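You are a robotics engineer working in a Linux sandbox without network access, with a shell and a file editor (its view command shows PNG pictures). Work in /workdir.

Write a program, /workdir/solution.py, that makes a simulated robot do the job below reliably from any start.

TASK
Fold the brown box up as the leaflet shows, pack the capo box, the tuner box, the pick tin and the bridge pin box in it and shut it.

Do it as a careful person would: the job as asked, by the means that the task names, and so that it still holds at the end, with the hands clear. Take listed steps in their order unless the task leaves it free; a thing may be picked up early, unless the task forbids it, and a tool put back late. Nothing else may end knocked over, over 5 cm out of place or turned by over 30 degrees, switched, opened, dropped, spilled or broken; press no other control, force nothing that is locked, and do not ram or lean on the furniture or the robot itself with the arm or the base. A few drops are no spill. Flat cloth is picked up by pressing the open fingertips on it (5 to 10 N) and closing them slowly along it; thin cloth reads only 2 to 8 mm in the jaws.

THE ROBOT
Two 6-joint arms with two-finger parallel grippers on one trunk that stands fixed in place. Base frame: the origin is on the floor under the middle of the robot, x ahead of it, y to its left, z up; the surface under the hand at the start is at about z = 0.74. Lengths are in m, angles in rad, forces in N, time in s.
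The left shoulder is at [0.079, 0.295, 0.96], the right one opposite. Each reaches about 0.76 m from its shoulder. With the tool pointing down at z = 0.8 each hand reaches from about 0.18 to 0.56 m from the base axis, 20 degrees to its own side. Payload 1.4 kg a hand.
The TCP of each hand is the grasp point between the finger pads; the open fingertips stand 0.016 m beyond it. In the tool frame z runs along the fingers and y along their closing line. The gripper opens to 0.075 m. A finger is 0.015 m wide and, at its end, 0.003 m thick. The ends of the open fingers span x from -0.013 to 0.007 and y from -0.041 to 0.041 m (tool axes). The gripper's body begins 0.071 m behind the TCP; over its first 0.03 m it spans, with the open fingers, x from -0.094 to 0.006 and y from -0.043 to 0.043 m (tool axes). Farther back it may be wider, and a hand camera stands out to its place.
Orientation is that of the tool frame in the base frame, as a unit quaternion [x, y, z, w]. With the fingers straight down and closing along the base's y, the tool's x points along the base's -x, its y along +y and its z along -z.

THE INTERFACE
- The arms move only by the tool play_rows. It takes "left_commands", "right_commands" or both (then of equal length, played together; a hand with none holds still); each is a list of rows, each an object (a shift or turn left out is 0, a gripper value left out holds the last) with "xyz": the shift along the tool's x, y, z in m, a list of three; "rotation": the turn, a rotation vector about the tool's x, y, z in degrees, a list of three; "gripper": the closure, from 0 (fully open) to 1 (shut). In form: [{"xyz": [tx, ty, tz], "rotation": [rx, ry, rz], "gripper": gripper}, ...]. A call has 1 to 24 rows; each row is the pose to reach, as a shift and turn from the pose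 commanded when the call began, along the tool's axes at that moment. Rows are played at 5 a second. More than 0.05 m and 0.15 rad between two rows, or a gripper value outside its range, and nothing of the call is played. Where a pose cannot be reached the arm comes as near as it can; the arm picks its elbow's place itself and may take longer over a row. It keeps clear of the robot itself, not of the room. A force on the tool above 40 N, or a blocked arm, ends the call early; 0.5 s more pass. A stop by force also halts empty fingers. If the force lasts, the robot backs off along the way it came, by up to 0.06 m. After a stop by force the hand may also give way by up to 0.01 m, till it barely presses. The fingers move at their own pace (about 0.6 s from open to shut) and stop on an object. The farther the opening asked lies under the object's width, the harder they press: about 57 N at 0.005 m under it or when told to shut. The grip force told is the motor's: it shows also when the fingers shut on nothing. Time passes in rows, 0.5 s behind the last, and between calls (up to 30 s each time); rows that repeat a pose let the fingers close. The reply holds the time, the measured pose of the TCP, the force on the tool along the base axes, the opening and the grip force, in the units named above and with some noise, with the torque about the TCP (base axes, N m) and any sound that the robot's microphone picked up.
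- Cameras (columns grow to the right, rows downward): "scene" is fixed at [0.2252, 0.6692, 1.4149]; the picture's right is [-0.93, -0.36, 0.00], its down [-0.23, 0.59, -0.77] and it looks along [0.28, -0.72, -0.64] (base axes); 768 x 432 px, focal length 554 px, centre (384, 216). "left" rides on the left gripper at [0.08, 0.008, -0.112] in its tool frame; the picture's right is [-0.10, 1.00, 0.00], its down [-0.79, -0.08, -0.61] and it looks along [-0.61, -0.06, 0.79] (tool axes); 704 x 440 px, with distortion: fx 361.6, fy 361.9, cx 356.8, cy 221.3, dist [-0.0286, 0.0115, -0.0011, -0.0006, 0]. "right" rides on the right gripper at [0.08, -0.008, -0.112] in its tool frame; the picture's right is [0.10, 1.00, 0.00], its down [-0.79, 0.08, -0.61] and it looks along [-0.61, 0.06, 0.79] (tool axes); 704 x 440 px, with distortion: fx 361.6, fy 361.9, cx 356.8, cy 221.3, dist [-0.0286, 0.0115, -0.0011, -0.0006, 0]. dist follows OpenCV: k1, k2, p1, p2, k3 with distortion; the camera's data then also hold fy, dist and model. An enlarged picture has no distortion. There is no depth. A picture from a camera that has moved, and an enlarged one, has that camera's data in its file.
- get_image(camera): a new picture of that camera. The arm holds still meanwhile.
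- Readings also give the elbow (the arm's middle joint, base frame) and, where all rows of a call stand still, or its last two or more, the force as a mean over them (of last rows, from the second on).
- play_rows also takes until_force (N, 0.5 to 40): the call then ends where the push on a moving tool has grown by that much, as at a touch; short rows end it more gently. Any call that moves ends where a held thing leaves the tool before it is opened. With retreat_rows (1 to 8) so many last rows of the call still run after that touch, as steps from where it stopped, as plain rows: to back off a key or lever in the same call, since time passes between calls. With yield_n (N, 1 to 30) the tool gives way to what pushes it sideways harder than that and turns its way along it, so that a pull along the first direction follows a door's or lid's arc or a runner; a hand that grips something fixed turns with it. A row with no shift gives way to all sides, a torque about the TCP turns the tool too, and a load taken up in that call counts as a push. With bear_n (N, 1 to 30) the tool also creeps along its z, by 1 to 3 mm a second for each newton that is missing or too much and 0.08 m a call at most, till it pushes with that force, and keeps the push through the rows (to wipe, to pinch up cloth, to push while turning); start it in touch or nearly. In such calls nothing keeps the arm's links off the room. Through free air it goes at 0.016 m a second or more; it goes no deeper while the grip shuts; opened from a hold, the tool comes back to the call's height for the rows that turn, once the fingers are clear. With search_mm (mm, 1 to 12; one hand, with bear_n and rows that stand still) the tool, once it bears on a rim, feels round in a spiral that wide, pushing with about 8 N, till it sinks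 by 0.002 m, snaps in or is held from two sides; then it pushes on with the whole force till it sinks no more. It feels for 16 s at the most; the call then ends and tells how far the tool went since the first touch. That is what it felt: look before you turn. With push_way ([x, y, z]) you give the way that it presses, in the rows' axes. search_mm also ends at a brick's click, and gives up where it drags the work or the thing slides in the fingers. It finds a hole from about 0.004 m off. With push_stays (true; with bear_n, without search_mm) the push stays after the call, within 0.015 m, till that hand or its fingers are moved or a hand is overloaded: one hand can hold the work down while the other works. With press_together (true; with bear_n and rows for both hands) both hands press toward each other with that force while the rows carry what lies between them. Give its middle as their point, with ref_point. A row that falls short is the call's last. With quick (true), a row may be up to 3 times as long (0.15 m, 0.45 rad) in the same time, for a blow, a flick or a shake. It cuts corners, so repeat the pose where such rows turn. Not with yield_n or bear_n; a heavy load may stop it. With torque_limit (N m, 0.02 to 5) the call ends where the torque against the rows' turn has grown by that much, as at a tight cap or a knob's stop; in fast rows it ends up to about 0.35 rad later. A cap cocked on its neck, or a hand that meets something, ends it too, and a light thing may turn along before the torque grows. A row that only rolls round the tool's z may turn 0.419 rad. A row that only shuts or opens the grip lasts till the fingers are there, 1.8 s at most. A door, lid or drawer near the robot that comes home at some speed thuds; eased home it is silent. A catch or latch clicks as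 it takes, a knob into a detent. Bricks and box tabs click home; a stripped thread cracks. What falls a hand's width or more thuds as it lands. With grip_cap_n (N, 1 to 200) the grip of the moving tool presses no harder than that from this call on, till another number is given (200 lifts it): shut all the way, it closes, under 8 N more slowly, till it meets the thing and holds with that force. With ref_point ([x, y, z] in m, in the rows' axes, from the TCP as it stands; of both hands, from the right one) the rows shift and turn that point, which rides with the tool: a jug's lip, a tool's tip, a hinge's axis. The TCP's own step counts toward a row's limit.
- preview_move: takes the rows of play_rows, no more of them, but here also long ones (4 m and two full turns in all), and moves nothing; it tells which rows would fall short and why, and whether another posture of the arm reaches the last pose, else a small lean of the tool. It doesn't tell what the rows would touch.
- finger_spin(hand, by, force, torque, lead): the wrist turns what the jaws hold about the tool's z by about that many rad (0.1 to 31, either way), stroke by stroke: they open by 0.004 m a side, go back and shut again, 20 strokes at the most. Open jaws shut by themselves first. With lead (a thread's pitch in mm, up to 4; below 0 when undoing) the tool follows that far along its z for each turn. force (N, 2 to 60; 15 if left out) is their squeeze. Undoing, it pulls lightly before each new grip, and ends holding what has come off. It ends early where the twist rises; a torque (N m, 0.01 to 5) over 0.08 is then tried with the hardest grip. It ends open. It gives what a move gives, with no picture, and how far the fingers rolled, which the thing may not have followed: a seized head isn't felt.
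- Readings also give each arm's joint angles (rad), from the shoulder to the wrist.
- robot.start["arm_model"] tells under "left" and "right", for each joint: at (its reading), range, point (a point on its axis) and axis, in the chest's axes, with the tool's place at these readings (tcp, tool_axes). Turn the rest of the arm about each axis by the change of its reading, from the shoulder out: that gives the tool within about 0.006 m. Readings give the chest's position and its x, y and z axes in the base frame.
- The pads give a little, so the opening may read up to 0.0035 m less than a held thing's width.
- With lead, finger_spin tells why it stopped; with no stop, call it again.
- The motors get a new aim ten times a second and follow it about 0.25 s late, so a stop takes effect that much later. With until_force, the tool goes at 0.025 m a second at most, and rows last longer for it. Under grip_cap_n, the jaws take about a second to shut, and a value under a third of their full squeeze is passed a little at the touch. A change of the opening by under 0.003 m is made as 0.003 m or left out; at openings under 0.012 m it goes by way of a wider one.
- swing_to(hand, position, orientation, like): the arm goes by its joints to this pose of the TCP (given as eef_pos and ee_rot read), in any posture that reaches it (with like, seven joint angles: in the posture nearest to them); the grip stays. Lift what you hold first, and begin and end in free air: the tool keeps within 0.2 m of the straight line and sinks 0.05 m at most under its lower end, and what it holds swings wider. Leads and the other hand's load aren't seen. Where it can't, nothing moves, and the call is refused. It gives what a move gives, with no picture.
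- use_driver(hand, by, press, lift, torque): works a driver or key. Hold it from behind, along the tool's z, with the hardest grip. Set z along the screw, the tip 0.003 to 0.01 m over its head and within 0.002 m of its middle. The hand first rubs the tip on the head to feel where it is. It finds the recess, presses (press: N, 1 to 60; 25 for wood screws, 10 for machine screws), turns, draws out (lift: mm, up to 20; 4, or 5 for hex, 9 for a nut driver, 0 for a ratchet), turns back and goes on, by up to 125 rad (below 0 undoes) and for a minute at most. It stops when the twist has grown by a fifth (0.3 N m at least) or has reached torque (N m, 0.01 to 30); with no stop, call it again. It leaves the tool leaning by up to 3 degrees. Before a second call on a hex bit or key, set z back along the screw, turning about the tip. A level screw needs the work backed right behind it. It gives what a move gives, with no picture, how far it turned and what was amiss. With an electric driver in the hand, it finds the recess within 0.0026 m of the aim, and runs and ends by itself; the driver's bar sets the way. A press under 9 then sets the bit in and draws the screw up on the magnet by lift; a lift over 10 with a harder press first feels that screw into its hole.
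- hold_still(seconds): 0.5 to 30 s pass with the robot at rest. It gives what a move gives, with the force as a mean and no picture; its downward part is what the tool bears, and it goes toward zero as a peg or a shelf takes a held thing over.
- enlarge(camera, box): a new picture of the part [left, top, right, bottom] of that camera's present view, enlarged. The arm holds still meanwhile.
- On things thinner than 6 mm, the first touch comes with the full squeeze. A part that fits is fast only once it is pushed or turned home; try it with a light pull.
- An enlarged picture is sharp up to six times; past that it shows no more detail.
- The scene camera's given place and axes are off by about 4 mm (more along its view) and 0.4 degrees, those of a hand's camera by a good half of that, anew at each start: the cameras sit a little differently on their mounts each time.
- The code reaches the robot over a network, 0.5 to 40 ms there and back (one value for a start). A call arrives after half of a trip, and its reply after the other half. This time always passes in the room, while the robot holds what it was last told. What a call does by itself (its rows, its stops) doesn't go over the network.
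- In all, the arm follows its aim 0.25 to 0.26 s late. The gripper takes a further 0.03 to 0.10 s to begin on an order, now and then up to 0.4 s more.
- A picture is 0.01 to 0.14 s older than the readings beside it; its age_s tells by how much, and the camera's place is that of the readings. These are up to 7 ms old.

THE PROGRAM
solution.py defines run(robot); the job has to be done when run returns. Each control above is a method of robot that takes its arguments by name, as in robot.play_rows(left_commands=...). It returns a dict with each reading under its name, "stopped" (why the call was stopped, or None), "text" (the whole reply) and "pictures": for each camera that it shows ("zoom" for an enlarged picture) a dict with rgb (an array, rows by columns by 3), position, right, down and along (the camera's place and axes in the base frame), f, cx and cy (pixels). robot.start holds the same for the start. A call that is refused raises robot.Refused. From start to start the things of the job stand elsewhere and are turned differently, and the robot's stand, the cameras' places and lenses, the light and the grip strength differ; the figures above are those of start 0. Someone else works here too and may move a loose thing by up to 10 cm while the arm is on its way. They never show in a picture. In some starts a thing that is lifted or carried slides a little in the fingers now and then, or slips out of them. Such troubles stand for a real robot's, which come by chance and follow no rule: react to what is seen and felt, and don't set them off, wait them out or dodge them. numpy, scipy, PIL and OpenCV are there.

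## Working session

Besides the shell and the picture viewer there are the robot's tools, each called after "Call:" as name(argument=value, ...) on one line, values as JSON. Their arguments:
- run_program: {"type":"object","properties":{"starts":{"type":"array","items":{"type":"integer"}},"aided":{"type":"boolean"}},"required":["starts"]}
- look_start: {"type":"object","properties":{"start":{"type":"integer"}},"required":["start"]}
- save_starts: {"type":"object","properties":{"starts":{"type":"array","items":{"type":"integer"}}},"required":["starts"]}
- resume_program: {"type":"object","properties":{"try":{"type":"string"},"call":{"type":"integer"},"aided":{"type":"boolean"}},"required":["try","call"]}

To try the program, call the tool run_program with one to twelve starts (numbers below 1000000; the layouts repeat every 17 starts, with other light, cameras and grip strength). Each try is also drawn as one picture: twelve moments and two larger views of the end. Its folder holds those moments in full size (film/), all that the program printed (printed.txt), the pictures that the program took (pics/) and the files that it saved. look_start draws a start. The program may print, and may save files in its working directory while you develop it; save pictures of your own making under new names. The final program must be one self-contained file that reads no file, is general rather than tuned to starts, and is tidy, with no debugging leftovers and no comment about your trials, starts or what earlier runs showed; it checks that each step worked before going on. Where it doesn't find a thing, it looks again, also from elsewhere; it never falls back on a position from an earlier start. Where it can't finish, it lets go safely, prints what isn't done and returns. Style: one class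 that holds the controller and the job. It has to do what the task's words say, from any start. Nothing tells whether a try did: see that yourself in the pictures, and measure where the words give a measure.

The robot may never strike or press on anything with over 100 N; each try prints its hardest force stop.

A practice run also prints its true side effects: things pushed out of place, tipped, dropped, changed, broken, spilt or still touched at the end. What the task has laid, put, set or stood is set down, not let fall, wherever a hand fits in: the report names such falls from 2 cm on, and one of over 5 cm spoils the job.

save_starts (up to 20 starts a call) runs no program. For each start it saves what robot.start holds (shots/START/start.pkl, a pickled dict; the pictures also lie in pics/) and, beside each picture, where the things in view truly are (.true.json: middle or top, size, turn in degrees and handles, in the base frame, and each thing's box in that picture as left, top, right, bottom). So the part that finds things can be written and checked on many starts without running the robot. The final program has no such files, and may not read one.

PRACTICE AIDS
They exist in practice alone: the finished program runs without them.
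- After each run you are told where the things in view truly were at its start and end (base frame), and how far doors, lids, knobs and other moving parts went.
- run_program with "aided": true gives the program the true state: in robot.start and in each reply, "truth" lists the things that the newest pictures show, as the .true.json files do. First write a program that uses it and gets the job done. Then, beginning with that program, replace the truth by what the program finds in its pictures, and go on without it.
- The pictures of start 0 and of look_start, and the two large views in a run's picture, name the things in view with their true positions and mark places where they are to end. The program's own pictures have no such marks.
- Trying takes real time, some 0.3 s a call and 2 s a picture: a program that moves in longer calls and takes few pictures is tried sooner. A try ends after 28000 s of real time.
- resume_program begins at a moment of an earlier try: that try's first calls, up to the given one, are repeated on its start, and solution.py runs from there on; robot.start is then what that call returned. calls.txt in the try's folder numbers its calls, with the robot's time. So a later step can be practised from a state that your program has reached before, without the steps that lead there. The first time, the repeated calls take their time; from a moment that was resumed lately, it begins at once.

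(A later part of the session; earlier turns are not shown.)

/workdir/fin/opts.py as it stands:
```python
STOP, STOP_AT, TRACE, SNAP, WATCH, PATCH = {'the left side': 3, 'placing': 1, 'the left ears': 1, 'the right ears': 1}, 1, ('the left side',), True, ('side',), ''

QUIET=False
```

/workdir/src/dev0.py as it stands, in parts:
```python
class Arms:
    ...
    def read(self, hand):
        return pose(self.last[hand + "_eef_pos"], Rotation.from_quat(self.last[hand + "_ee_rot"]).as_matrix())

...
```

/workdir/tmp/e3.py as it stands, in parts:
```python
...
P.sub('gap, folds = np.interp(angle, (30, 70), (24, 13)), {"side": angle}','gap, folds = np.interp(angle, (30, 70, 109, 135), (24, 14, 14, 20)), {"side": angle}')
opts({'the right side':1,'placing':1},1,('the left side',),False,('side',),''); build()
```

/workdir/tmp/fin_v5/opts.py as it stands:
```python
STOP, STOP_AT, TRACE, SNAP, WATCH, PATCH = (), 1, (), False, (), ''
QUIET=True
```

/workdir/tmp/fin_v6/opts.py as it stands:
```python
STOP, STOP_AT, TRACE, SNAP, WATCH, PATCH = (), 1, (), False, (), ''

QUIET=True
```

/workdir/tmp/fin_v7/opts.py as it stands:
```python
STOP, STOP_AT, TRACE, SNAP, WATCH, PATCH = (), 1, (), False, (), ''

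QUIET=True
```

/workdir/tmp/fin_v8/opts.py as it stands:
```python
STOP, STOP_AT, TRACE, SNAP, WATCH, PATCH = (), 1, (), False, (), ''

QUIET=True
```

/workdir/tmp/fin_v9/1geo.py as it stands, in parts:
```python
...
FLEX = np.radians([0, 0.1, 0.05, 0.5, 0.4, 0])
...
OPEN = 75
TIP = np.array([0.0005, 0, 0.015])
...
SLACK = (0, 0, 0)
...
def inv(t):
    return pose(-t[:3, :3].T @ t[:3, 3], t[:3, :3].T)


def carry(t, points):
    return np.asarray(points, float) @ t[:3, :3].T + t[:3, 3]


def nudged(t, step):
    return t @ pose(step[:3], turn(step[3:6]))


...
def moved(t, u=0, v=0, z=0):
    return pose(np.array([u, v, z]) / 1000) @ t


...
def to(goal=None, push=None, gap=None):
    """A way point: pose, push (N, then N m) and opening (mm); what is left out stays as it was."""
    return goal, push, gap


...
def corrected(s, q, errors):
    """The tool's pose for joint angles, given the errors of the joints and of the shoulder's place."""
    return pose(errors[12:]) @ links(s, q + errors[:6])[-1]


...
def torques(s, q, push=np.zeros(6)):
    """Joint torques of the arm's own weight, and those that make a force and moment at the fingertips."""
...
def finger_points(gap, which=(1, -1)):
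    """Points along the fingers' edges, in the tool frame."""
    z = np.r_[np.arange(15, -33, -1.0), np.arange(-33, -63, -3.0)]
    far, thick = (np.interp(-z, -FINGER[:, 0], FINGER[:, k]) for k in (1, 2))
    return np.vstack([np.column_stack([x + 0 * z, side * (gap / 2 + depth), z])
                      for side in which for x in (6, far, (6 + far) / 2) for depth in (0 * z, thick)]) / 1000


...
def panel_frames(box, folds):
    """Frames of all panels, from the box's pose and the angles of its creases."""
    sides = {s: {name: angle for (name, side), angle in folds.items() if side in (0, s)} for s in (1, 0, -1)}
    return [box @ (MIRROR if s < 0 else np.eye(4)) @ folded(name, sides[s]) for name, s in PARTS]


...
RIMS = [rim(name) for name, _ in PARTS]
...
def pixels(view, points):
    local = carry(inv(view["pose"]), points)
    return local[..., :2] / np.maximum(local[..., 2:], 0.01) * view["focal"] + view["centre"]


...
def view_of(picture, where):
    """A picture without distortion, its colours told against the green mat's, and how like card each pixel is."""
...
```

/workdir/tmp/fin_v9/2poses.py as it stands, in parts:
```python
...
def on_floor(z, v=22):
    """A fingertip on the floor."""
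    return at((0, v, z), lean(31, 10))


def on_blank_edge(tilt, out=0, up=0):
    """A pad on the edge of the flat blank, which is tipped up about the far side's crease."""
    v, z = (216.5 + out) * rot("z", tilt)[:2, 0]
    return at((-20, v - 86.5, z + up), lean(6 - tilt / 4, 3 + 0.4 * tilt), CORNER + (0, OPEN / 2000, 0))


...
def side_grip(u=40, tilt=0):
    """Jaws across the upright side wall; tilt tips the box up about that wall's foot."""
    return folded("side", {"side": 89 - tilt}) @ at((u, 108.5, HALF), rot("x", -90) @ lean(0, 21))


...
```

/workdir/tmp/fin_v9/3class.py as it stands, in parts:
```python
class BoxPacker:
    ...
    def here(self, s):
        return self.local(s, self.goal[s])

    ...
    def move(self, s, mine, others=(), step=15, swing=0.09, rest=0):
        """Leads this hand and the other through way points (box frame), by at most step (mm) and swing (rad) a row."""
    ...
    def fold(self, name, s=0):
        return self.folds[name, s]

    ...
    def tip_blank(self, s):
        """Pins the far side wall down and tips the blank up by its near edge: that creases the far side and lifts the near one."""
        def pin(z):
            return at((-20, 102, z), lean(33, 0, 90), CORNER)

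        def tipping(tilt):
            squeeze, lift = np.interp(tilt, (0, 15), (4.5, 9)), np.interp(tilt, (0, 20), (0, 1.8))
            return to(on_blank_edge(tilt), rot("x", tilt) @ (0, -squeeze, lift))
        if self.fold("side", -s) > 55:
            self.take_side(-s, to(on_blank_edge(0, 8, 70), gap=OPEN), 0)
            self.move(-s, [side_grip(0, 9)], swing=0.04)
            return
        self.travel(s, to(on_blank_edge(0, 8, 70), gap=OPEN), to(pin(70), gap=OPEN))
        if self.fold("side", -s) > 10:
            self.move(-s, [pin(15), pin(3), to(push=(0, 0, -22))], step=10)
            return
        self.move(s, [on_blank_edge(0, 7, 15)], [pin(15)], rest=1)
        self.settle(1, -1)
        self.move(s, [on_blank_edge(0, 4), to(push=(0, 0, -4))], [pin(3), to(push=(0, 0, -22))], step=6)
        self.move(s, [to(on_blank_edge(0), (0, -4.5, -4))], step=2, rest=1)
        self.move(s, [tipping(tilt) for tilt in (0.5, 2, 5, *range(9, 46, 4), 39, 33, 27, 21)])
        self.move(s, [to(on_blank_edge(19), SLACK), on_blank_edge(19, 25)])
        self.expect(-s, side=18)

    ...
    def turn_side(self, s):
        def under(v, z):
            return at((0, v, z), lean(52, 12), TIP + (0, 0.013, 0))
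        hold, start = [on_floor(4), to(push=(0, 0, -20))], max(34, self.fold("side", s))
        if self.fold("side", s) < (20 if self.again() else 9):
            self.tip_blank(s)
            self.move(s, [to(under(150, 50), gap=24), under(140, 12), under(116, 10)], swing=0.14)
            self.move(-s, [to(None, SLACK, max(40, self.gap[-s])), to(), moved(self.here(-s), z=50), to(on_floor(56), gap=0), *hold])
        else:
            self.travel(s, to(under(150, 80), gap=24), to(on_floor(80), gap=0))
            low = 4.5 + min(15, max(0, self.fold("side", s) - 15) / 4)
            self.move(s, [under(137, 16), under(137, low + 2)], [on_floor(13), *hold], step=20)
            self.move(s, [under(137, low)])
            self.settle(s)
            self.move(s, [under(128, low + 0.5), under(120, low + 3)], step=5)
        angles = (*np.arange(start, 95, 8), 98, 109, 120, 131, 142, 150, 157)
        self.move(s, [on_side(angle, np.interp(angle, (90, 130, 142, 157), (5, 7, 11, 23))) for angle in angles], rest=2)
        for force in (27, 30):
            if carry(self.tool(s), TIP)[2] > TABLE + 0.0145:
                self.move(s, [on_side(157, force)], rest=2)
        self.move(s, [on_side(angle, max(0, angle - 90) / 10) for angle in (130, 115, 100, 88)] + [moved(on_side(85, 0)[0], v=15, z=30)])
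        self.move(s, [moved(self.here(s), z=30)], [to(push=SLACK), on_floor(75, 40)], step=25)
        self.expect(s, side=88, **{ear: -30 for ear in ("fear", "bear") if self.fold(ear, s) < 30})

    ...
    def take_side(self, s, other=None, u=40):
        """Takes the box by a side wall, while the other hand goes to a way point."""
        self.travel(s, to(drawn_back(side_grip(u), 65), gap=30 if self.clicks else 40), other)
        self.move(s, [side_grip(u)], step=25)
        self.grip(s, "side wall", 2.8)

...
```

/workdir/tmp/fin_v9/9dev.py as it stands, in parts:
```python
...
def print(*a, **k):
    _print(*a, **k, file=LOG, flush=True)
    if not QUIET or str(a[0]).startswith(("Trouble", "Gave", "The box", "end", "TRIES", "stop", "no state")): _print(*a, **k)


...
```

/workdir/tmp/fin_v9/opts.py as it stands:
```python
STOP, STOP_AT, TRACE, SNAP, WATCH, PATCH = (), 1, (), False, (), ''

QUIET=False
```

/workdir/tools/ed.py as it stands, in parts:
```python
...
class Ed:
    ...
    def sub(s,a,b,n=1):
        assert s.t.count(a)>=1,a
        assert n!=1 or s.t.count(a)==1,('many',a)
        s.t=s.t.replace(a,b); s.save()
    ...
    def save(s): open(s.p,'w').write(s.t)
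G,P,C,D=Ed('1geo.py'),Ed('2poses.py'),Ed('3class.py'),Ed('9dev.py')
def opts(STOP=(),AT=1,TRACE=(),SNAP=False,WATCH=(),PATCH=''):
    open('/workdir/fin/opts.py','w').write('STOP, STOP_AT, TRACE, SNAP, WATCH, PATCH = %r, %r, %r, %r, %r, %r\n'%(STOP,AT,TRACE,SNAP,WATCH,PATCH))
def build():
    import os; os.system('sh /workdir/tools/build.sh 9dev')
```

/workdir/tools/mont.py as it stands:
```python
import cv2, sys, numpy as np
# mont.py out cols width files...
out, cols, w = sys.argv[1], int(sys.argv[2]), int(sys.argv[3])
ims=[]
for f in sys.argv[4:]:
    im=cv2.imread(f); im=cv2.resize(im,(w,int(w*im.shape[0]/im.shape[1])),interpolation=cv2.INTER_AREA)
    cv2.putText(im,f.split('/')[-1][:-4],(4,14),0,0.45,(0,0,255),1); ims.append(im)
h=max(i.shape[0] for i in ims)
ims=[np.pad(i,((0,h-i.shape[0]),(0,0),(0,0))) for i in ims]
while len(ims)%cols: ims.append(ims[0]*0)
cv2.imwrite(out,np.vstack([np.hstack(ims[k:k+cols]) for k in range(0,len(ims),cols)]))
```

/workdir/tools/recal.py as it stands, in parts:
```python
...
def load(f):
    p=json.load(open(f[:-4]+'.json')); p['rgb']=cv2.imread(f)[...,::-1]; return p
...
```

Call:
resume_program(try="157_start125", call=85, aided=true)

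```text
start 125: the program ran to its end; ended at 199 s after 24 calls; force stops 0; side effects: none; picture: runs/159_start125/film.png
truly, at the start (base frame, m): brown box middle [0.39, -0.003, 0.741], turned -98.0 degrees; capo box middle [0.272, 0.23, 0.749], turned 118.0 degrees; brown box inside top [0.391, -0.003, 0.743], turned -98.0 degrees; tuner box middle [0.324, -0.281, 0.749], turned 13.0 degrees; pick tin middle [0.458, 0.201, 0.748], turned 67.0 degrees; bridge pin box middle [0.443, -0.197, 0.748], turned -74.0 degrees; brown box right front ear middle [0.282, -0.098, 0.741], turned to -0.0 degrees (shut 90.0, open 0.0); brown box right side middle [0.375, -0.111, 0.741], turned to 0.0 degrees (shut 90.0, open 0.0); brown box front wall middle [0.299, 0.009, 0.741], turned to -0.0 degrees (shut 90.0, open 0.0); brown box left front ear middle [0.311, 0.118, 0.741], turned to -0.0 degrees (shut 90.0, open 0.0); brown box wall top middle [0.273, 0.013, 0.741], turned to -0.0 degrees (shut 90.0, open 0.0); brown box inner wall middle [0.248, 0.016, 0.741], turned to 0.0 degrees (shut 90.0, open 0.0); brown box right back ear middle [0.466, -0.123, 0.741], turned to 0.0 degrees (shut 90.0, open 0.0); brown box left side middle [0.404, 0.105, 0.741], turned to 0.0 degrees (shut 90.0, open 0.0); power lead middle [0.302, -0.362, 0.743]; brown box back wall middle [0.481, -0.015, 0.741], turned to -0.0 degrees (shut 90.0, open 0.0)
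truly, at the end (base frame, m): brown box middle [0.394, -0.01, 0.741], turned -96.0 degrees; capo box middle [0.272, 0.23, 0.749], turned 118.0 degrees; brown box inside top [0.396, -0.01, 0.743], turned -96.0 degrees; tuner box middle [0.324, -0.281, 0.749], turned 13.0 degrees; pick tin middle [0.458, 0.201, 0.748], turned 67.0 degrees; bridge pin box middle [0.443, -0.197, 0.748], turned -74.0 degrees; brown box right side middle [0.384, -0.099, 0.764], turned to 82.0 degrees (shut 90.0, open 0.0); brown box right front ear middle [0.294, -0.105, 0.762], turned to -34.6 degrees (shut 90.0, open 0.0); brown box left front ear middle [0.312, 0.108, 0.746], turned to 0.3 degrees (shut 90.0, open 0.0); brown box left side middle [0.406, 0.098, 0.746], turned to 11.2 degrees (shut 90.0, open 0.0); brown box right back ear middle [0.467, -0.124, 0.761], turned to -39.3 degrees (shut 90.0, open 0.0); brown box front wall middle [0.303, 0.0, 0.742], turned to 0.6 degrees (shut 90.0, open 0.0); brown box left back ear middle [0.497, 0.088, 0.746], turned to 0.2 degrees (shut 90.0, open 0.0); brown box wall top middle [0.277, 0.003, 0.742], turned to -0.0 degrees (shut 90.0, open 0.0); brown box inner wall middle [0.252, 0.005, 0.742], turned to -0.0 degrees (shut 90.0, open 0.0); power plug middle [0.41, -0.341, 0.746], turned -90.0 degrees
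truly, parts that move: brown box right front ear turns from 90 (shut) to 0 (open) degrees: -0 at the start, -39.3 to -0 on the way, -34.6 at the end; brown box right side turns from 90 (shut) to 0 (open) degrees: 0 at the start, 0 to 91.6 on the way, 82 at the end; brown box front wall turns from 90 (shut) to 0 (open) degrees: -0 at the start, -0 to 0.6 on the way, 0.6 at the end; brown box left front ear turns from 90 (shut) to 0 (open) degrees: -0 at the start, -0 to 0.3 on the way, 0.3 at the end; brown box wall top turns from 90 (shut) to 0 (open) degrees: -0 at the start, -0 to -0 on the way, -0 at the end; brown box inner wall turns from 90 (shut) to 0 (open) degrees: 0 at the start, 0 to 0 on the way, -0 at the end; brown box right back ear turns from 90 (shut) to 0 (open) degrees: 0 at the start, -39.3 to 0 on the way, -39.3 at the end; brown box left side turns from 90 (shut) to 0 (open) degrees: 0 at the start, 0 to 12.1 on the way, 11.2 at the end
state 157_start125/state_85_160.80.pkl
  look[85] t=164 box 387 -6 -9 off -4 -5 -2 Lside=11 Rside=94(92) Rfear=-39 Rbear=-39 557/563
== the left side +1
  travel:793 c89 t=168 box 391 -1 z741 yaw -7 tilt 0 Rside=92 Lside=12
         l tip [-17. 102.  74.] err [-2.  1.  0.] gap 75.0 | r tip [-23.  86.  86.] err [-0. -1.  2.] gap 39.9
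  take_side:1074 c90 t=170 box 391 -1 z741 yaw -7 tilt 0 Rside=92 Lside=12
         l tip [-17. 102.  75.] err [-2.  1.  0.] gap 75.0 | r tip [-1. 89. 23.] err [-1.  2. -1.] gap 39.9
  tip_blank:1008 c93 t=173 box 391 -2 z742 yaw -8 tilt 0 Rside=80 Lside=12
         l tip [-17. 101.  75.] err [-3. -0.  0.] gap 75.0 | r tip [-0. 91. 24.] err [-0.  1.  1.] gap 2.1
  turn_side:1037 c95 t=176 box 392 -4 z742 yaw -8 tilt 0 Rside=80 Lside=10
         l tip [ -3. 116.  20.] err [-0.  8. -0.] gap 24.1 | r tip [ 1. 92. 24.] err [1. 2. 1.] gap 2.1
  turn_side:1038 c98 t=182 box 394 -10 z741 yaw -6 tilt 0 Lside=10 Rside=82
         l tip [ -2. 110.  20.] err [-0.  2.  0.] gap 23.9 | r tip [-10.  26.  -2.] err [-10.   4.  -6.] gap 0.0
  turn_side:1047 c101 t=188 box 394 -10 z741 yaw -6 tilt 0 Lside=11 Rside=82
         l tip [-24.  41.   5.] err [-23.  -7. -15.] gap 19.7 | r tip [-10.  26.  -2.] err [-10.   4.  -6.] gap 0.0
  turn_side:1051 c103 t=192 box 394 -10 z741 yaw -6 tilt 0 Rside=82 Lside=11
         l tip [  0. 100.  65.] err [ 1. -0. -2.] gap 14.9 | r tip [-10.  26.  -2.] err [-10.   4.  -6.] gap 0.0
  turn_side:1052 c105 t=195 box 394 -10 z741 yaw -6 tilt 0 Rside=82 Lside=11
         l tip [-3. 99. 92.] err [-2. -1. -5.] gap 14.9 | r tip [ 5. 40. 74.] err [ 5. -0. -1.] gap 0.0
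  look[106] t=198 box 391 -15 -8 off -3 -5 -2 Lside=11 Rside=83 Rfear=-35 Rbear=-38 540/555
stop before the left side
end c109 t=198 box 394 -10 z741 yaw -6 tilt 0 Rside=82 Lside=11
TRIES {'the left side': 3} troubles ()
```

```bash
cd /workdir; sed -n 68,100p runs/157_start125/calls.txt | cut -c1-200; ls runs/158_start125/pics | head -30
```

```text
68 127.5 s play_rows
69 130.6 s play_rows
70 133.8 s play_rows
71 133.8 s get_image
72 133.8 s get_image
73 138.2 s play_rows
74 141.7 s play_rows
75 142.4 s play_rows
76 143.2 s play_rows
77 144.0 s play_rows
78 144.7 s play_rows
79 145.4 s play_rows
80 146.1 s play_rows
81 147.4 s play_rows
82 152.8 s play_rows
83 153.9 s play_rows
84 157.7 s play_rows
85 160.8 s play_rows
86 164.0 s play_rows
87 164.0 s get_image
88 164.1 s get_image
89 168.3 s play_rows
90 169.6 s play_rows
91 170.9 s play_rows
92 172.3 s play_rows
93 175.2 s play_rows
94 180.7 s play_rows
95 181.7 s play_rows
96 187.0 s play_rows
97 188.1 s play_rows
98 191.9 s play_rows
99 195.0 s play_rows
100 198.3 s play_rows
090_left.json
090_left.png
091_right.json
091_right.png
095_zoom.json
095_zoom.png
097_zoom.json
097_zoom.png
105_zoom.json
105_zoom.png
109_zoom.json
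109_zoom.png
111_zoom.json
111_zoom.png
113_zoom.json
113_zoom.png
115_zoom.json
115_zoom.png
118_zoom.json
118_zoom.png
120_left.json
120_left.png
121_right.json
121_right.png
```

Call:
resume_program(try="157_start125", call=81, aided=true)

```text
start 125: the program ran to its end; ended at 148 s after 4 calls; force stops 0; side effects: spares box is still touched; spares box left side is still touched; picture: runs/160_start125/film.png
truly, at the start (base frame, m): brown box middle [0.39, -0.003, 0.741], turned -98.0 degrees; capo box middle [0.272, 0.23, 0.749], turned 118.0 degrees; brown box inside top [0.391, -0.003, 0.743], turned -98.0 degrees; tuner box middle [0.324, -0.281, 0.749], turned 13.0 degrees; pick tin middle [0.458, 0.201, 0.748], turned 67.0 degrees; bridge pin box middle [0.443, -0.197, 0.748], turned -74.0 degrees; brown box right front ear middle [0.282, -0.098, 0.741], turned to -0.0 degrees (shut 90.0, open 0.0); brown box right side middle [0.375, -0.111, 0.741], turned to 0.0 degrees (shut 90.0, open 0.0); brown box front wall middle [0.299, 0.009, 0.741], turned to -0.0 degrees (shut 90.0, open 0.0); brown box left front ear middle [0.311, 0.118, 0.741], turned to -0.0 degrees (shut 90.0, open 0.0); brown box wall top middle [0.273, 0.013, 0.741], turned to -0.0 degrees (shut 90.0, open 0.0); brown box inner wall middle [0.248, 0.016, 0.741], turned to 0.0 degrees (shut 90.0, open 0.0); brown box right back ear middle [0.466, -0.123, 0.741], turned to 0.0 degrees (shut 90.0, open 0.0); brown box left side middle [0.404, 0.105, 0.741], turned to 0.0 degrees (shut 90.0, open 0.0); power lead middle [0.302, -0.362, 0.743]; brown box back wall middle [0.481, -0.015, 0.741], turned to -0.0 degrees (shut 90.0, open 0.0)
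truly, at the end (base frame, m): brown box middle [0.391, -0.001, 0.741], turned -97.0 degrees; capo box middle [0.272, 0.23, 0.749], turned 118.0 degrees; brown box inside top [0.392, -0.001, 0.743], turned -97.0 degrees; tuner box middle [0.324, -0.281, 0.749], turned 13.0 degrees; pick tin middle [0.458, 0.201, 0.748], turned 67.0 degrees; bridge pin box middle [0.443, -0.197, 0.748], turned -74.0 degrees; brown box left side middle [0.405, 0.107, 0.746], turned to 11.2 degrees (shut 90.0, open 0.0); brown box right side middle [0.38, -0.086, 0.764], turned to 91.6 degrees (shut 90.0, open 0.0); brown box front wall middle [0.3, 0.011, 0.742], turned to 0.6 degrees (shut 90.0, open 0.0); brown box left front ear middle [0.311, 0.119, 0.746], turned to 0.3 degrees (shut 90.0, open 0.0); brown box left back ear middle [0.495, 0.095, 0.746], turned to 0.2 degrees (shut 90.0, open 0.0); brown box back wall middle [0.482, -0.013, 0.741], turned to 0.1 degrees (shut 90.0, open 0.0); brown box right front ear middle [0.29, -0.093, 0.764], turned to -39.3 degrees (shut 90.0, open 0.0); brown box right back ear middle [0.462, -0.113, 0.764], turned to -39.3 degrees (shut 90.0, open 0.0); brown box wall top middle [0.274, 0.014, 0.742], turned to -0.0 degrees (shut 90.0, open 0.0); brown box inner wall middle [0.249, 0.017, 0.742], turned to -0.0 degrees (shut 90.0, open 0.0)
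truly, parts that move: brown box right front ear turns from 90 (shut) to 0 (open) degrees: -0 at the start, -39.3 to -0 on the way, -39.3 at the end; brown box right side turns from 90 (shut) to 0 (open) degrees: 0 at the start, 0 to 91.6 on the way, 91.6 at the end; brown box front wall turns from 90 (shut) to 0 (open) degrees: -0 at the start, -0 to 0.6 on the way, 0.6 at the end; brown box left front ear turns from 90 (shut) to 0 (open) degrees: -0 at the start, -0 to 0.3 on the way, 0.3 at the end; brown box wall top turns from 90 (shut) to 0 (open) degrees: -0 at the start, -0 to -0 on the way, -0 at the end; brown box inner wall turns from 90 (shut) to 0 (open) degrees: 0 at the start, 0 to 0 on the way, -0 at the end; brown box right back ear turns from 90 (shut) to 0 (open) degrees: 0 at the start, -39.3 to 0 on the way, -39.3 at the end; brown box left side turns from 90 (shut) to 0 (open) degrees: 0 at the start, 0 to 11.4 on the way, 11.2 at the end
no state for time: 147.4
left_eef_pos: [0.4068, 0.131, 0.7674]
left_ee_rot: [0.091, 0.894, -0.435, 0.057]
left_force: [3.8, 3.1, -1.4]
left_torque: [-0.01, 0.02, -0.04]
left_finger_gap: 0.0239
left_gripper_force: 1.0
left_joint angles: [0.11, 0.81, 0.0, 1.864, 0.291, 0.675, -0.005]
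left_elbow: [0.27, 0.2769, 1.1419]
right_eef_pos: [0.3771, -0.0263, 0.7595]
right_ee_rot: [0.027, 0.959, 0.26, 0.114]
right_force: [-0.1, 0.7, 18.5]
right_torque: [0.09, 0.12, -0.01]
right_finger_gap: 0.0
right_gripper_force: 44.7
right_joint angles: [0.527, 0.648, 0.0, 2.059, -0.058, 1.258, 0.661]
right_elbow: [0.2152, -0.2099, 1.1699]
left joints allow a turn about the tool's z of: [2.094, -2.094]
chest position: [-0.0001, 0.0002, 0.9601]
chest axes: [[1.0, 0.0, 0.0002], [0.0, 1.0, -0.0001], [-0.0002, 0.0001, 1.0]]
```

```bash
cd /workdir; ls runs/160_start125/pics; python3 tools/mont.py tmp/m.png 2 700 runs/160_start125/pics/*left.png runs/160_start125/pics/*zoom.png; sed -n 100,101p runs/157_start125/calls.txt
```

```text
105_left.json
105_left.png
106_right.json
106_right.png
107_scene.json
107_scene.png
108_zoom.json
108_zoom.png
100 198.3 s play_rows
101 198.3 s get_image
```

View /workdir/tmp/m.png

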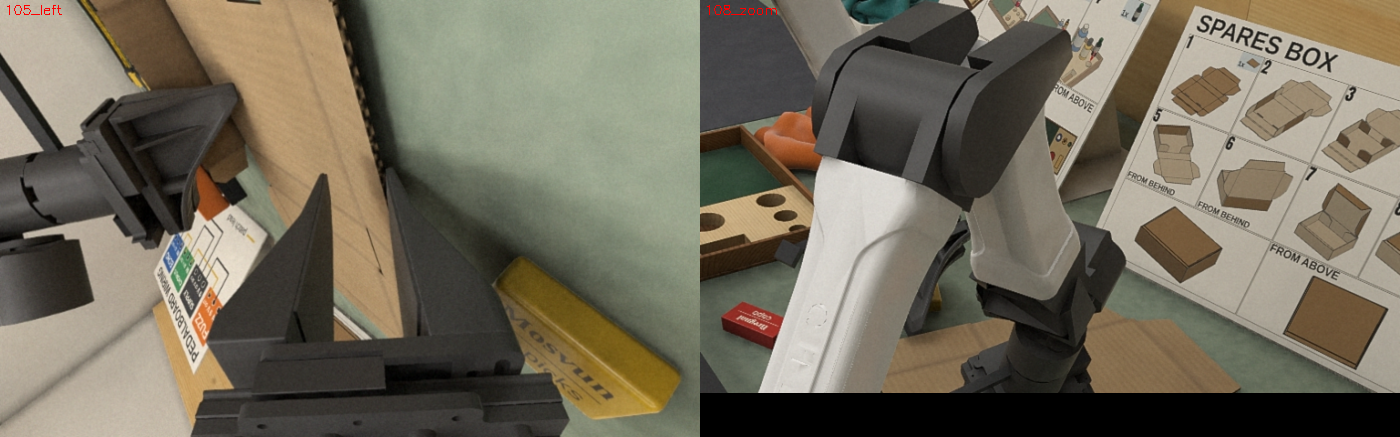

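```bash
cd /workdir; python3 - <<'E'
import glob,re
out=[]
for f in sorted(glob.glob('runs/1[3-5][0-9]_*/log.txt')):
    L=open(f).read().split('\n')
    if not L or 'calibration' not in L[0]: continue
    idx=[i for i,l in enumerate(L) if re.match(r'== the (left|right) side',l)]
    if len(idx)<2: continue
    l=[x for x in L[idx[0]:] if 'look[' in x][0]
    sides=re.findall(r'[LR]side=(\d+)(?:\((\d+)\))?',l)
    out.append((min(int(a) for a,b in sides) if len(sides)>1 else 0,len(idx),f.split('/')[1]))
print(len(out)); 
from collections import Counter
print(sorted(Counter(o[0] for o in out).items()))
print([o for o in out if o[1]>2])
E
```

```text
71
[(0, 1), (9, 2), (10, 36), (11, 32)]
[(0, 3, '146_start86'), (10, 3, '146_start92'), (11, 3, '150_start108'), (10, 9, '157_start125')]
```

```bash
cd /workdir; cat > tmp/t1.py <<'E'
import sys,pickle,glob,json
exec(open('/workdir/fin/1geo.py').read()); exec(open('/workdir/fin/2poses.py').read())
np.set_printoptions(suppress=True,precision=1)
k=pickle.load(open(glob.glob('/workdir/runs/157_start125/state_85_*')[0],'rb'))
q=np.array([0.11,0.81,1.864,0.291,0.675,-0.005])
t=corrected(1,q+FLEX*torques(1,q)[0],k['errors'][1])
print('finger point',1000*carry(inv(k['box'])@t,TIP+(0,0.013,0)))
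from PIL import Image
j=json.load(open('/workdir/runs/160_start125/pics/105_left.json')); print({a:b for a,b in j.items()})
j['rgb']=np.array(Image.open('/workdir/runs/160_start125/pics/105_left.png').convert('RGB'))
cam=t@nudged(k['mount'][1],k['errors'][1][6:12])
v=view_of(j,cam)
folds=dict(k['folds']); folds['side',1]=11.2
fr=panel_frames(k['box'],folds)
img=cv2.undistort(j['rgb'],np.vstack([np.column_stack([np.diag(v['focal']),v['centre']]),(0,0,1)]),np.array(j['dist']))
img=cv2.resize(img,None,fx=2,fy=2)
for f,(pts,w) in zip(fr,RIMS):
    for p in pixels(v,carry(f,pts)): cv2.circle(img,(int(2*p[0]),int(2*p[1])),2,(255,0,0),-1)
for p in pixels(v,carry(t,finger_points(24))): cv2.circle(img,(int(2*p[0]),int(2*p[1])),1,(0,255,255),-1)
Image.fromarray(img).crop((400,100,1200,800)).save('/workdir/tmp/m.png')
E
python3 tmp/t1.py
```

```text
finger point [  4.6 127.3   5.4]
{'position': [0.328, 0.233, 0.8157], 'right': [0.3053, 0.592, -0.7458], 'down': [0.7384, 0.3474, 0.578], 'along': [0.6012, -0.7273, -0.3311], 'f': 361.6, 'cx': 356.8, 'cy': 221.3, 'fy': 361.9, 'dist': [-0.0286, 0.0115, -0.0011, -0.0006, 0], 'model': 'radial', 'age_s': 0.09}
```

View /workdir/tmp/m.png

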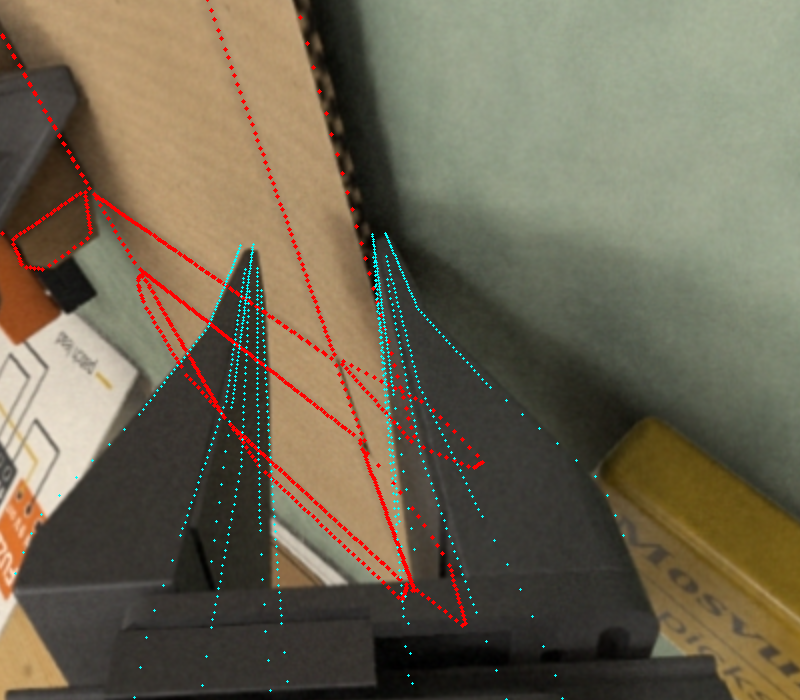

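```bash
cd /workdir; cat > /tmp/o.py <<'E'
import sys; sys.path.insert(0,'/workdir/tools')
from ed import *
C.sub("""            self.move(s, [under(128, low + 0.5), under(120, low + 3)], step=5)
""","""            self.move(s, [to(under(v, low), (0, 0, -1)) for v in (134, 121)], step=5, rest=1)
            self.move(s, [to(under(116, low + 8), (0, -2, 0))], step=5)
""")
C.sub("self.move(-s, [side_grip(0, 9)], swing=0.04)","self.move(-s, [side_grip(0, 28)], swing=0.06)")
C.sub("""            self.move(-s, [to(None, SLACK, max(40, self.gap[-s])), to(), moved(self.here(-s), z=50), to(on_floor(56), gap=0), *hold])
""","""            far = side_grip(0) if self.fold("side", -s) > 55 else self.here(-s)
            self.move(-s, [to(far, SLACK), to(gap=max(40, self.gap[-s])), to(), moved(far, z=50), to(on_floor(56), gap=0), *hold])
""")
opts(STOP={"the left side":3,"placing":1,"the left ears":1,"the right ears":1},TRACE=("the left side","the right side"),SNAP=False,WATCH=("side",))
open('/workdir/fin/opts.py','a').write("\nQUIET=False\n")
build()
E
python3 /tmp/o.py; grep -A2 "side" runs/146_start92/log.txt runs/150_start108/log.txt runs/146_start86/log.txt | grep -B1 -A0 look | cut -c1-170 | head -40
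```

```text
runs/146_start92/log.txt:== the left side +1
runs/146_start92/log.txt:  look[69] t=136 box 428 9 15 off -4 4 -0 Lside=90 Rside=10 Lfear=-41 Lbear=-40
runs/146_start92/log.txt:== the right side -1
runs/146_start92/log.txt:  look[85] t=167 box 428 8 15 off -4 3 -0 Lside=90 Rside=24 Lfear=-41 Lbear=-40
runs/146_start92/log.txt:== the right side -1
runs/146_start92/log.txt:  look[103] t=201 box 427 9 15 off -5 3 1 Lside=90 Rside=93(90) Lfear=-41 Rfear=-41 Lbear=-41 Rbear=-42
runs/146_start92/log.txt-== placing the box +1
runs/146_start92/log.txt:  look[112] t=216 box 405 10 4 off -4 3 0 Lside=91(88) Rside=93(90)
runs/146_start92/log.txt-== the left ears +1
runs/146_start92/log.txt:  look[125] t=248 box 406 10 4 off -3 3 0 Lside=96(92) Rside=94(90) Lfear=85(82) Rfear=-40 Lbear=85(87) Rbear=-42
runs/146_start92/log.txt-== the right ears -1
runs/146_start92/log.txt:  look[138] t=280 box 406 10 4 off -3 3 0 Lside=97(92) Rside=97(92) Lfear=85(82) Rfear=86(84) Lbear=85(87) Rbear=88
runs/146_start92/log.txt-== creasing the ends +1
runs/146_start92/log.txt:  look[155] t=319 box 404 5 4 off -4 3 0 front=27(29) top=10(1) inner=57(60) back=12 Lside=93(88) Rside=94(88)
--
runs/150_start108/log.txt:== the right side -1
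runs/150_start108/log.txt:  look[69] t=133 box 389 -4 -8 off -3 -4 -1 Lside=11 Rside=93 Rfear=-40 Rbear=-39
runs/150_start108/log.txt:== the left side +1
runs/150_start108/log.txt:  look[85] t=163 box 389 -5 -9 off -3 -5 -2 Lside=24 Rside=93 Rfear=-39 Rbear=-39
runs/150_start108/log.txt:== the left side +1
runs/150_start108/log.txt:  look[103] t=197 box 388 -5 -8 off -3 -4 -1 Lside=89(86) Rside=93(91) Lfear=-41 Rfear=-39 Lbear=-42 Rbear=-40
runs/150_start108/log.txt-== placing the box -1
runs/150_start108/log.txt:  look[112] t=211 box 392 -3 -4 off -4 -5 -1 Lside=89(86) Rside=91(89)
runs/150_start108/log.txt-== the left ears +1
runs/150_start108/log.txt:  look[125] t=243 box 392 -4 -4 off -4 -6 -1 Lside=97(92) Rside=92(89) Lfear=86(83) Rfear=-38 Lbear=87 Rbear=-40
runs/150_start108/log.txt-== the right ears -1
runs/150_start108/log.txt:  look[138] t=275 box 393 -3 -4 off -3 -5 -1 Lside=97(92) Rside=96(92) Lfear=86(83) Rfear=85(82) Lbear=86 Rbear=85
runs/150_start108/log.txt-== creasing the ends -1
runs/150_start108/log.txt:  look[155] t=313 box 404 3 -4 off -1 -5 -1 front=30 top=12(1) inner=51(60) back=12 Lside=92(87) Rside=93(88)
--
runs/146_start86/log.txt:== the left side +1
runs/146_start86/log.txt-  look[67] t=130 box 460 8 -9 off -3 -6 0 
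runs/146_start86/log.txt:== the left side +1
runs/146_start86/log.txt:  look[90] t=185 box 459 6 -9 off -4 -6 -1 Lside=91(88) Rside=10 Lfear=-42 Lbear=-43
runs/146_start86/log.txt:== the right side -1
runs/146_start86/log.txt:  look[104] t=215 box 458 6 -9 off -5 -6 -1 Lside=91(88) Rside=95(92) Lfear=-42 Rfear=-40 Lbear=-42 Rbear=-42
runs/146_start86/log.txt-== placing the box +1
runs/146_start86/log.txt:  look[113] t=228 box 424 7 -5 off -5 -6 -1 Lside=93(89) Rside=95(92)
runs/146_start86/log.txt-== the left ears +1
runs/146_start86/log.txt:  look[126] t=260 box 425 7 -4 off -4 -6 -0 Lside=97(92) Rside=95(92) Lfear=86(83) Rfear=-39 Lbear=87 Rbear=-42
```

Call:
resume_program(try="157_start125", call=85, aided=true)

```text
start 125: the program ran to its end; ended at 201 s after 17 calls; force stops 0; side effects: none; picture: runs/161_start125/film.png
truly, at the start (base frame, m): brown box middle [0.39, -0.003, 0.741], turned -98.0 degrees; capo box middle [0.272, 0.23, 0.749], turned 118.0 degrees; brown box inside top [0.391, -0.003, 0.743], turned -98.0 degrees; tuner box middle [0.324, -0.281, 0.749], turned 13.0 degrees; pick tin middle [0.458, 0.201, 0.748], turned 67.0 degrees; bridge pin box middle [0.443, -0.197, 0.748], turned -74.0 degrees; brown box right front ear middle [0.282, -0.098, 0.741], turned to -0.0 degrees (shut 90.0, open 0.0); brown box right side middle [0.375, -0.111, 0.741], turned to 0.0 degrees (shut 90.0, open 0.0); brown box front wall middle [0.299, 0.009, 0.741], turned to -0.0 degrees (shut 90.0, open 0.0); brown box left front ear middle [0.311, 0.118, 0.741], turned to -0.0 degrees (shut 90.0, open 0.0); brown box wall top middle [0.273, 0.013, 0.741], turned to -0.0 degrees (shut 90.0, open 0.0); brown box inner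 wall middle [0.248, 0.016, 0.741], turned to 0.0 degrees (shut 90.0, open 0.0); brown box right back ear middle [0.466, -0.123, 0.741], turned to 0.0 degrees (shut 90.0, open 0.0); brown box left side middle [0.404, 0.105, 0.741], turned to 0.0 degrees (shut 90.0, open 0.0); power lead middle [0.302, -0.362, 0.743]; brown box back wall middle [0.481, -0.015, 0.741], turned to -0.0 degrees (shut 90.0, open 0.0)
truly, at the end (base frame, m): brown box middle [0.399, -0.009, 0.741], turned -98.0 degrees; capo box middle [0.272, 0.23, 0.749], turned 118.0 degrees; brown box inside top [0.401, -0.009, 0.743], turned -98.0 degrees; tuner box middle [0.324, -0.281, 0.749], turned 13.0 degrees; pick tin middle [0.458, 0.201, 0.748], turned 67.0 degrees; bridge pin box middle [0.443, -0.197, 0.748], turned -74.0 degrees; brown box right side middle [0.387, -0.095, 0.764], turned to 88.0 degrees (shut 90.0, open 0.0); brown box right front ear middle [0.295, -0.097, 0.763], turned to -30.5 degrees (shut 90.0, open 0.0); brown box left front ear middle [0.322, 0.112, 0.747], turned to 1.3 degrees (shut 90.0, open 0.0); brown box right back ear middle [0.469, -0.123, 0.763], turned to -39.6 degrees (shut 90.0, open 0.0); brown box left side middle [0.415, 0.099, 0.746], turned to 12.0 degrees (shut 90.0, open 0.0); brown box front wall middle [0.309, 0.004, 0.742], turned to 0.8 degrees (shut 90.0, open 0.0); brown box wall top middle [0.283, 0.008, 0.742], turned to 0.4 degrees (shut 90.0, open 0.0); brown box inner wall middle [0.258, 0.012, 0.743], turned to 0.3 degrees (shut 90.0, open 0.0); brown box left back ear middle [0.505, 0.085, 0.746], turned to 0.2 degrees (shut 90.0, open 0.0); power plug middle [0.41, -0.341, 0.746], turned -90.0 degrees
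truly, parts that move: brown box right front ear turns from 90 (shut) to 0 (open) degrees: -0 at the start, -39.3 to -0 on the way, -30.5 at the end; brown box right side turns from 90 (shut) to 0 (open) degrees: 0 at the start, 0 to 91.6 on the way, 88 at the end; brown box front wall turns from 90 (shut) to 0 (open) degrees: -0 at the start, -0 to 2.8 on the way, 0.8 at the end; brown box left front ear turns from 90 (shut) to 0 (open) degrees: -0 at the start, -0 to 2.2 on the way, 1.3 at the end; brown box wall top turns from 90 (shut) to 0 (open) degrees: -0 at the start, -0 to 0.5 on the way, 0.4 at the end; brown box inner wall turns from 90 (shut) to 0 (open) degrees: 0 at the start, 0 to 0.3 on the way, 0.3 at the end; brown box right back ear turns from 90 (shut) to 0 (open) degrees: 0 at the start, -57.1 to 0 on the way, -39.6 at the end; brown box left side turns from 90 (shut) to 0 (open) degrees: 0 at the start, 0 to 12.1 on the way, 12 at the end
state 159_start125/state_85_160.80.pkl
  look[85] t=164 box 387 -6 -9 off -4 -5 -2 Lside=11 Rside=94(92) Rfear=-39 Rbear=-39 557/563
== the left side +1
  travel:793 c89 t=168 box 391 -1 z741 yaw -7 tilt 0 Rside=92 Lside=12
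         l tip [-17. 102.  75.] err [-3.  1.  1.] gap 75.0 | r tip [-23.  88.  86.] err [ 0. -0.  2.] gap 39.9
  take_side:1076 c90 t=170 box 391 -1 z741 yaw -7 tilt 0 Rside=92 Lside=12
         l tip [-17. 102.  75.] err [-2.  1.  1.] gap 75.0 | r tip [-2. 88. 22.] err [-2.  1. -1.] gap 39.9
  tip_blank:1008 c92 t=174 box 398 -2 z749 yaw -7 tilt 3 Rside=59 Lside=12
         l tip [-16. 101.  76.] err [-2. -0.  1.] gap 75.0 | r tip [ 5. 96. 30.] err [ 5. -1. 10.] gap 2.1
  turn_side:1037 c93 t=176 box 403 0 z749 yaw -7 tilt 4 Rside=58 Lside=9
         l tip [ -3. 122.  18.] err [-0. 14. -2.] gap 24.1 | r tip [10. 93. 31.] err [10. -4. 11.] gap 2.1
  turn_side:1039 c95 t=184 box 399 -9 z741 yaw -8 tilt 0 Lside=10 Rside=88
         l tip [ -1. 113.  19.] err [ 1.  5. -1.] gap 23.9 | r tip [-6. 24. -1.] err [-6.  2. -5.] gap 0.0
  turn_side:1049 c97 t=191 box 399 -9 z741 yaw -8 tilt 0 Rside=88 Lside=12
         l tip [-25.  41.   6.] err [-25.  -8. -15.] gap 19.7 | r tip [-6. 24. -1.] err [-6.  2. -5.] gap 0.0
  turn_side:1053 c98 t=195 box 399 -9 z741 yaw -8 tilt 0 Rside=88 Lside=12
         l tip [ 1. 98. 66.] err [ 2. -2. -1.] gap 14.3 | r tip [-6. 24. -1.] err [-6.  2. -5.] gap 0.0
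  turn_side:1054 c99 t=198 box 399 -9 z741 yaw -8 tilt 0 Rside=88 Lside=12
         l tip [ -3. 100.  93.] err [-2. -0. -4.] gap 14.3 | r tip [ 2. 37. 75.] err [ 2. -3. -0.] gap 0.0
  look[99] t=201 box 396 -13 -10 off -3 -4 -2 Lside=11 Rside=90 Rfear=-30 Rbear=-39 559/564
stop before the left side
end c102 t=201 box 399 -9 z741 yaw -8 tilt 0 Rside=88 Lside=12
TRIES {'the left side': 3} troubles ()
```

Call:
resume_program(try="157_start125", call=69, aided=true)

```text
start 125: the program ran to its end; ended at 167 s after 20 calls; force stops 0; side effects: none; picture: runs/162_start125/film.png
truly, at the start (base frame, m): brown box middle [0.39, -0.003, 0.741], turned -98.0 degrees; capo box middle [0.272, 0.23, 0.749], turned 118.0 degrees; brown box inside top [0.391, -0.003, 0.743], turned -98.0 degrees; tuner box middle [0.324, -0.281, 0.749], turned 13.0 degrees; pick tin middle [0.458, 0.201, 0.748], turned 67.0 degrees; bridge pin box middle [0.443, -0.197, 0.748], turned -74.0 degrees; brown box right front ear middle [0.282, -0.098, 0.741], turned to -0.0 degrees (shut 90.0, open 0.0); brown box right side middle [0.375, -0.111, 0.741], turned to 0.0 degrees (shut 90.0, open 0.0); brown box front wall middle [0.299, 0.009, 0.741], turned to -0.0 degrees (shut 90.0, open 0.0); brown box left front ear middle [0.311, 0.118, 0.741], turned to -0.0 degrees (shut 90.0, open 0.0); brown box wall top middle [0.273, 0.013, 0.741], turned to -0.0 degrees (shut 90.0, open 0.0); brown box inner wall middle [0.248, 0.016, 0.741], turned to 0.0 degrees (shut 90.0, open 0.0); brown box right back ear middle [0.466, -0.123, 0.741], turned to 0.0 degrees (shut 90.0, open 0.0); brown box left side middle [0.404, 0.105, 0.741], turned to 0.0 degrees (shut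 90.0, open 0.0); power lead middle [0.302, -0.362, 0.743]; brown box back wall middle [0.481, -0.015, 0.741], turned to -0.0 degrees (shut 90.0, open 0.0)
truly, at the end (base frame, m): brown box middle [0.391, -0.001, 0.741], turned -97.0 degrees; capo box middle [0.272, 0.23, 0.749], turned 118.0 degrees; brown box inside top [0.392, -0.002, 0.743], turned -97.0 degrees; tuner box middle [0.324, -0.281, 0.749], turned 13.0 degrees; pick tin middle [0.458, 0.201, 0.748], turned 67.0 degrees; bridge pin box middle [0.443, -0.197, 0.748], turned -74.0 degrees; brown box left front ear middle [0.318, 0.115, 0.763], turned to -41.9 degrees (shut 90.0, open 0.0); brown box right side middle [0.38, -0.087, 0.764], turned to 91.6 degrees (shut 90.0, open 0.0); brown box right front ear middle [0.29, -0.093, 0.765], turned to -39.3 degrees (shut 90.0, open 0.0); brown box left side middle [0.402, 0.085, 0.764], turned to 88.0 degrees (shut 90.0, open 0.0); brown box right back ear middle [0.462, -0.114, 0.764], turned to -39.3 degrees (shut 90.0, open 0.0); brown box left back ear middle [0.488, 0.091, 0.763], turned to -41.9 degrees (shut 90.0, open 0.0); brown box front wall middle [0.3, 0.01, 0.742], turned to 0.2 degrees (shut 90.0, open 0.0); brown box wall top middle [0.274, 0.014, 0.742], turned to -0.0 degrees (shut 90.0, open 0.0); brown box inner wall middle [0.249, 0.017, 0.742], turned to -0.0 degrees (shut 90.0, open 0.0); power plug middle [0.41, -0.341, 0.746], turned -90.0 degrees
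truly, parts that move: brown box right front ear turns from 90 (shut) to 0 (open) degrees: -0 at the start, -39.3 to -0 on the way, -39.3 at the end; brown box right side turns from 90 (shut) to 0 (open) degrees: 0 at the start, 0 to 91.6 on the way, 91.6 at the end; brown box front wall turns from 90 (shut) to 0 (open) degrees: -0 at the start, -0 to 0.6 on the way, 0.2 at the end; brown box left front ear turns from 90 (shut) to 0 (open) degrees: -0 at the start, -78.6 to 0.3 on the way, -41.9 at the end; brown box wall top turns from 90 (shut) to 0 (open) degrees: -0 at the start, -0 to -0 on the way, -0 at the end; brown box inner wall turns from 90 (shut) to 0 (open) degrees: 0 at the start, 0 to 0 on the way, -0 at the end; brown box right back ear turns from 90 (shut) to 0 (open) degrees: 0 at the start, -39.3 to 0 on the way, -39.3 at the end; brown box left side turns from 90 (shut) to 0 (open) degrees: 0 at the start, 0 to 160.9 on the way, 88 at the end
state 158_start125/state_69_130.60.pkl
  look[69] t=134 box 387 -5 -9 off -4 -4 -2 Lside=10 Rside=94 Rfear=-39 Rbear=-39 555/563
== the left side +1
  travel:793 c73 t=138 box 391 -1 z741 yaw -7 tilt 0 Rside=92 Lside=11
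         l tip [ -5. 142.  90.] err [-3. -0. -1.] gap 23.7 | r tip [ 0. 24. 81.] err [0. 2. 1.] gap 0.0
  turn_side:1043 c74 t=142 box 391 -1 z741 yaw -7 tilt 0 Lside=11 Rside=92
         l tip [ -1. 131.  18.] err [1. 2. 1.] gap 23.7 | r tip [-9. 28. -2.] err [-9.  6. -6.] gap 0.0
  turn_side:1044 c75 t=142 box 391 -1 z741 yaw -7 tilt 0 Lside=11 Rside=92
         l tip [ -1. 130.  17.] err [1. 1. 3.] gap 23.7 | r tip [-9. 28. -2.] err [-9.  6. -6.] gap 0.0
  turn_side:1046 c79 t=146 box 391 -1 z741 yaw -7 tilt 0 Lside=12 Rside=92
         l tip [ -4. 117.  11.] err [-2.  4. -3.] gap 23.9 | r tip [-10.  28.  -2.] err [-10.   6.  -6.] gap 0.0
  turn_side:1047 c80 t=147 box 391 -1 z741 yaw -7 tilt 0 Lside=24 Rside=92
         l tip [ -3. 111.  18.] err [-1.  3. -4.] gap 23.9 | r tip [-10.  28.  -2.] err [-10.   6.  -6.] gap 0.0
  turn_side:1049 c82 t=154 box 391 -1 z741 yaw -7 tilt 0 Lside=160 Rside=92
         l tip [-5. 44. 16.] err [-5. -4. -4.] gap 18.9 | r tip [-10.  28.  -2.] err [-10.   6.  -6.] gap 0.0
  turn_side:1052 c83 t=155 box 391 -1 z741 yaw -7 tilt 0 Lside=161 Rside=92
         l tip [-6. 43. 15.] err [-5. -5. -5.] gap 18.9 | r tip [-8. 29. -2.] err [-8.  7. -6.] gap 0.0
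  turn_side:1052 c84 t=156 box 391 -1 z741 yaw -7 tilt 0 Lside=161 Rside=92
         l tip [-6. 43. 15.] err [-5. -5. -5.] gap 18.9 | r tip [-8. 29. -2.] err [-8.  7. -6.] gap 0.0
  turn_side:1053 c85 t=161 box 391 -1 z741 yaw -7 tilt 0 Rside=92 Lside=88
         l tip [ 1. 99. 66.] err [ 2. -1. -1.] gap 14.3 | r tip [-9. 29. -2.] err [-9.  7. -6.] gap 0.0
  turn_side:1054 c86 t=164 box 391 -1 z741 yaw -7 tilt 0 Rside=92 Lside=88
         l tip [ -2. 100.  93.] err [-1.  0. -4.] gap 14.3 | r tip [ 2. 36. 75.] err [ 2. -4. -0.] gap 0.0
  look[86] t=167 box 387 -6 -9 off -4 -5 -2 Lside=91(88) Rside=94(92) Lfear=-42 Rfear=-38 Lbear=-43 Rbear=-40 623/627
stop before placing the box
end c89 t=167 box 391 -1 z741 yaw -7 tilt 0 Rside=92 Lside=88
TRIES {} troubles ()
```

```bash
cd /workdir; cat > /tmp/o.py <<'E'
import sys; sys.path.insert(0,'/workdir/tools')
from ed import *
C.sub("""            self.take_side(-s, to(on_blank_edge(0, 8, 70), gap=OPEN), 0)
            self.move(-s, [side_grip(0, 28)], swing=0.06)
""","""            self.take_side(-s, to(on_blank_edge(0, 8, 70), gap=OPEN))
            self.move(-s, [moved(side_grip(tilt=26), z=22)], swing=0.06, rest=1)
""")
C.sub("far = side_grip(0) if","far = side_grip() if")
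opts(STOP={"the left side":3,"placing":1,"the left ears":1,"the right ears":1},TRACE=("the left side","the right side"),SNAP=True,WATCH=("side",))
open('/workdir/fin/opts.py','a').write("\nQUIET=False\n")
build()
E
python3 /tmp/o.py
```

```text
(no output)
```

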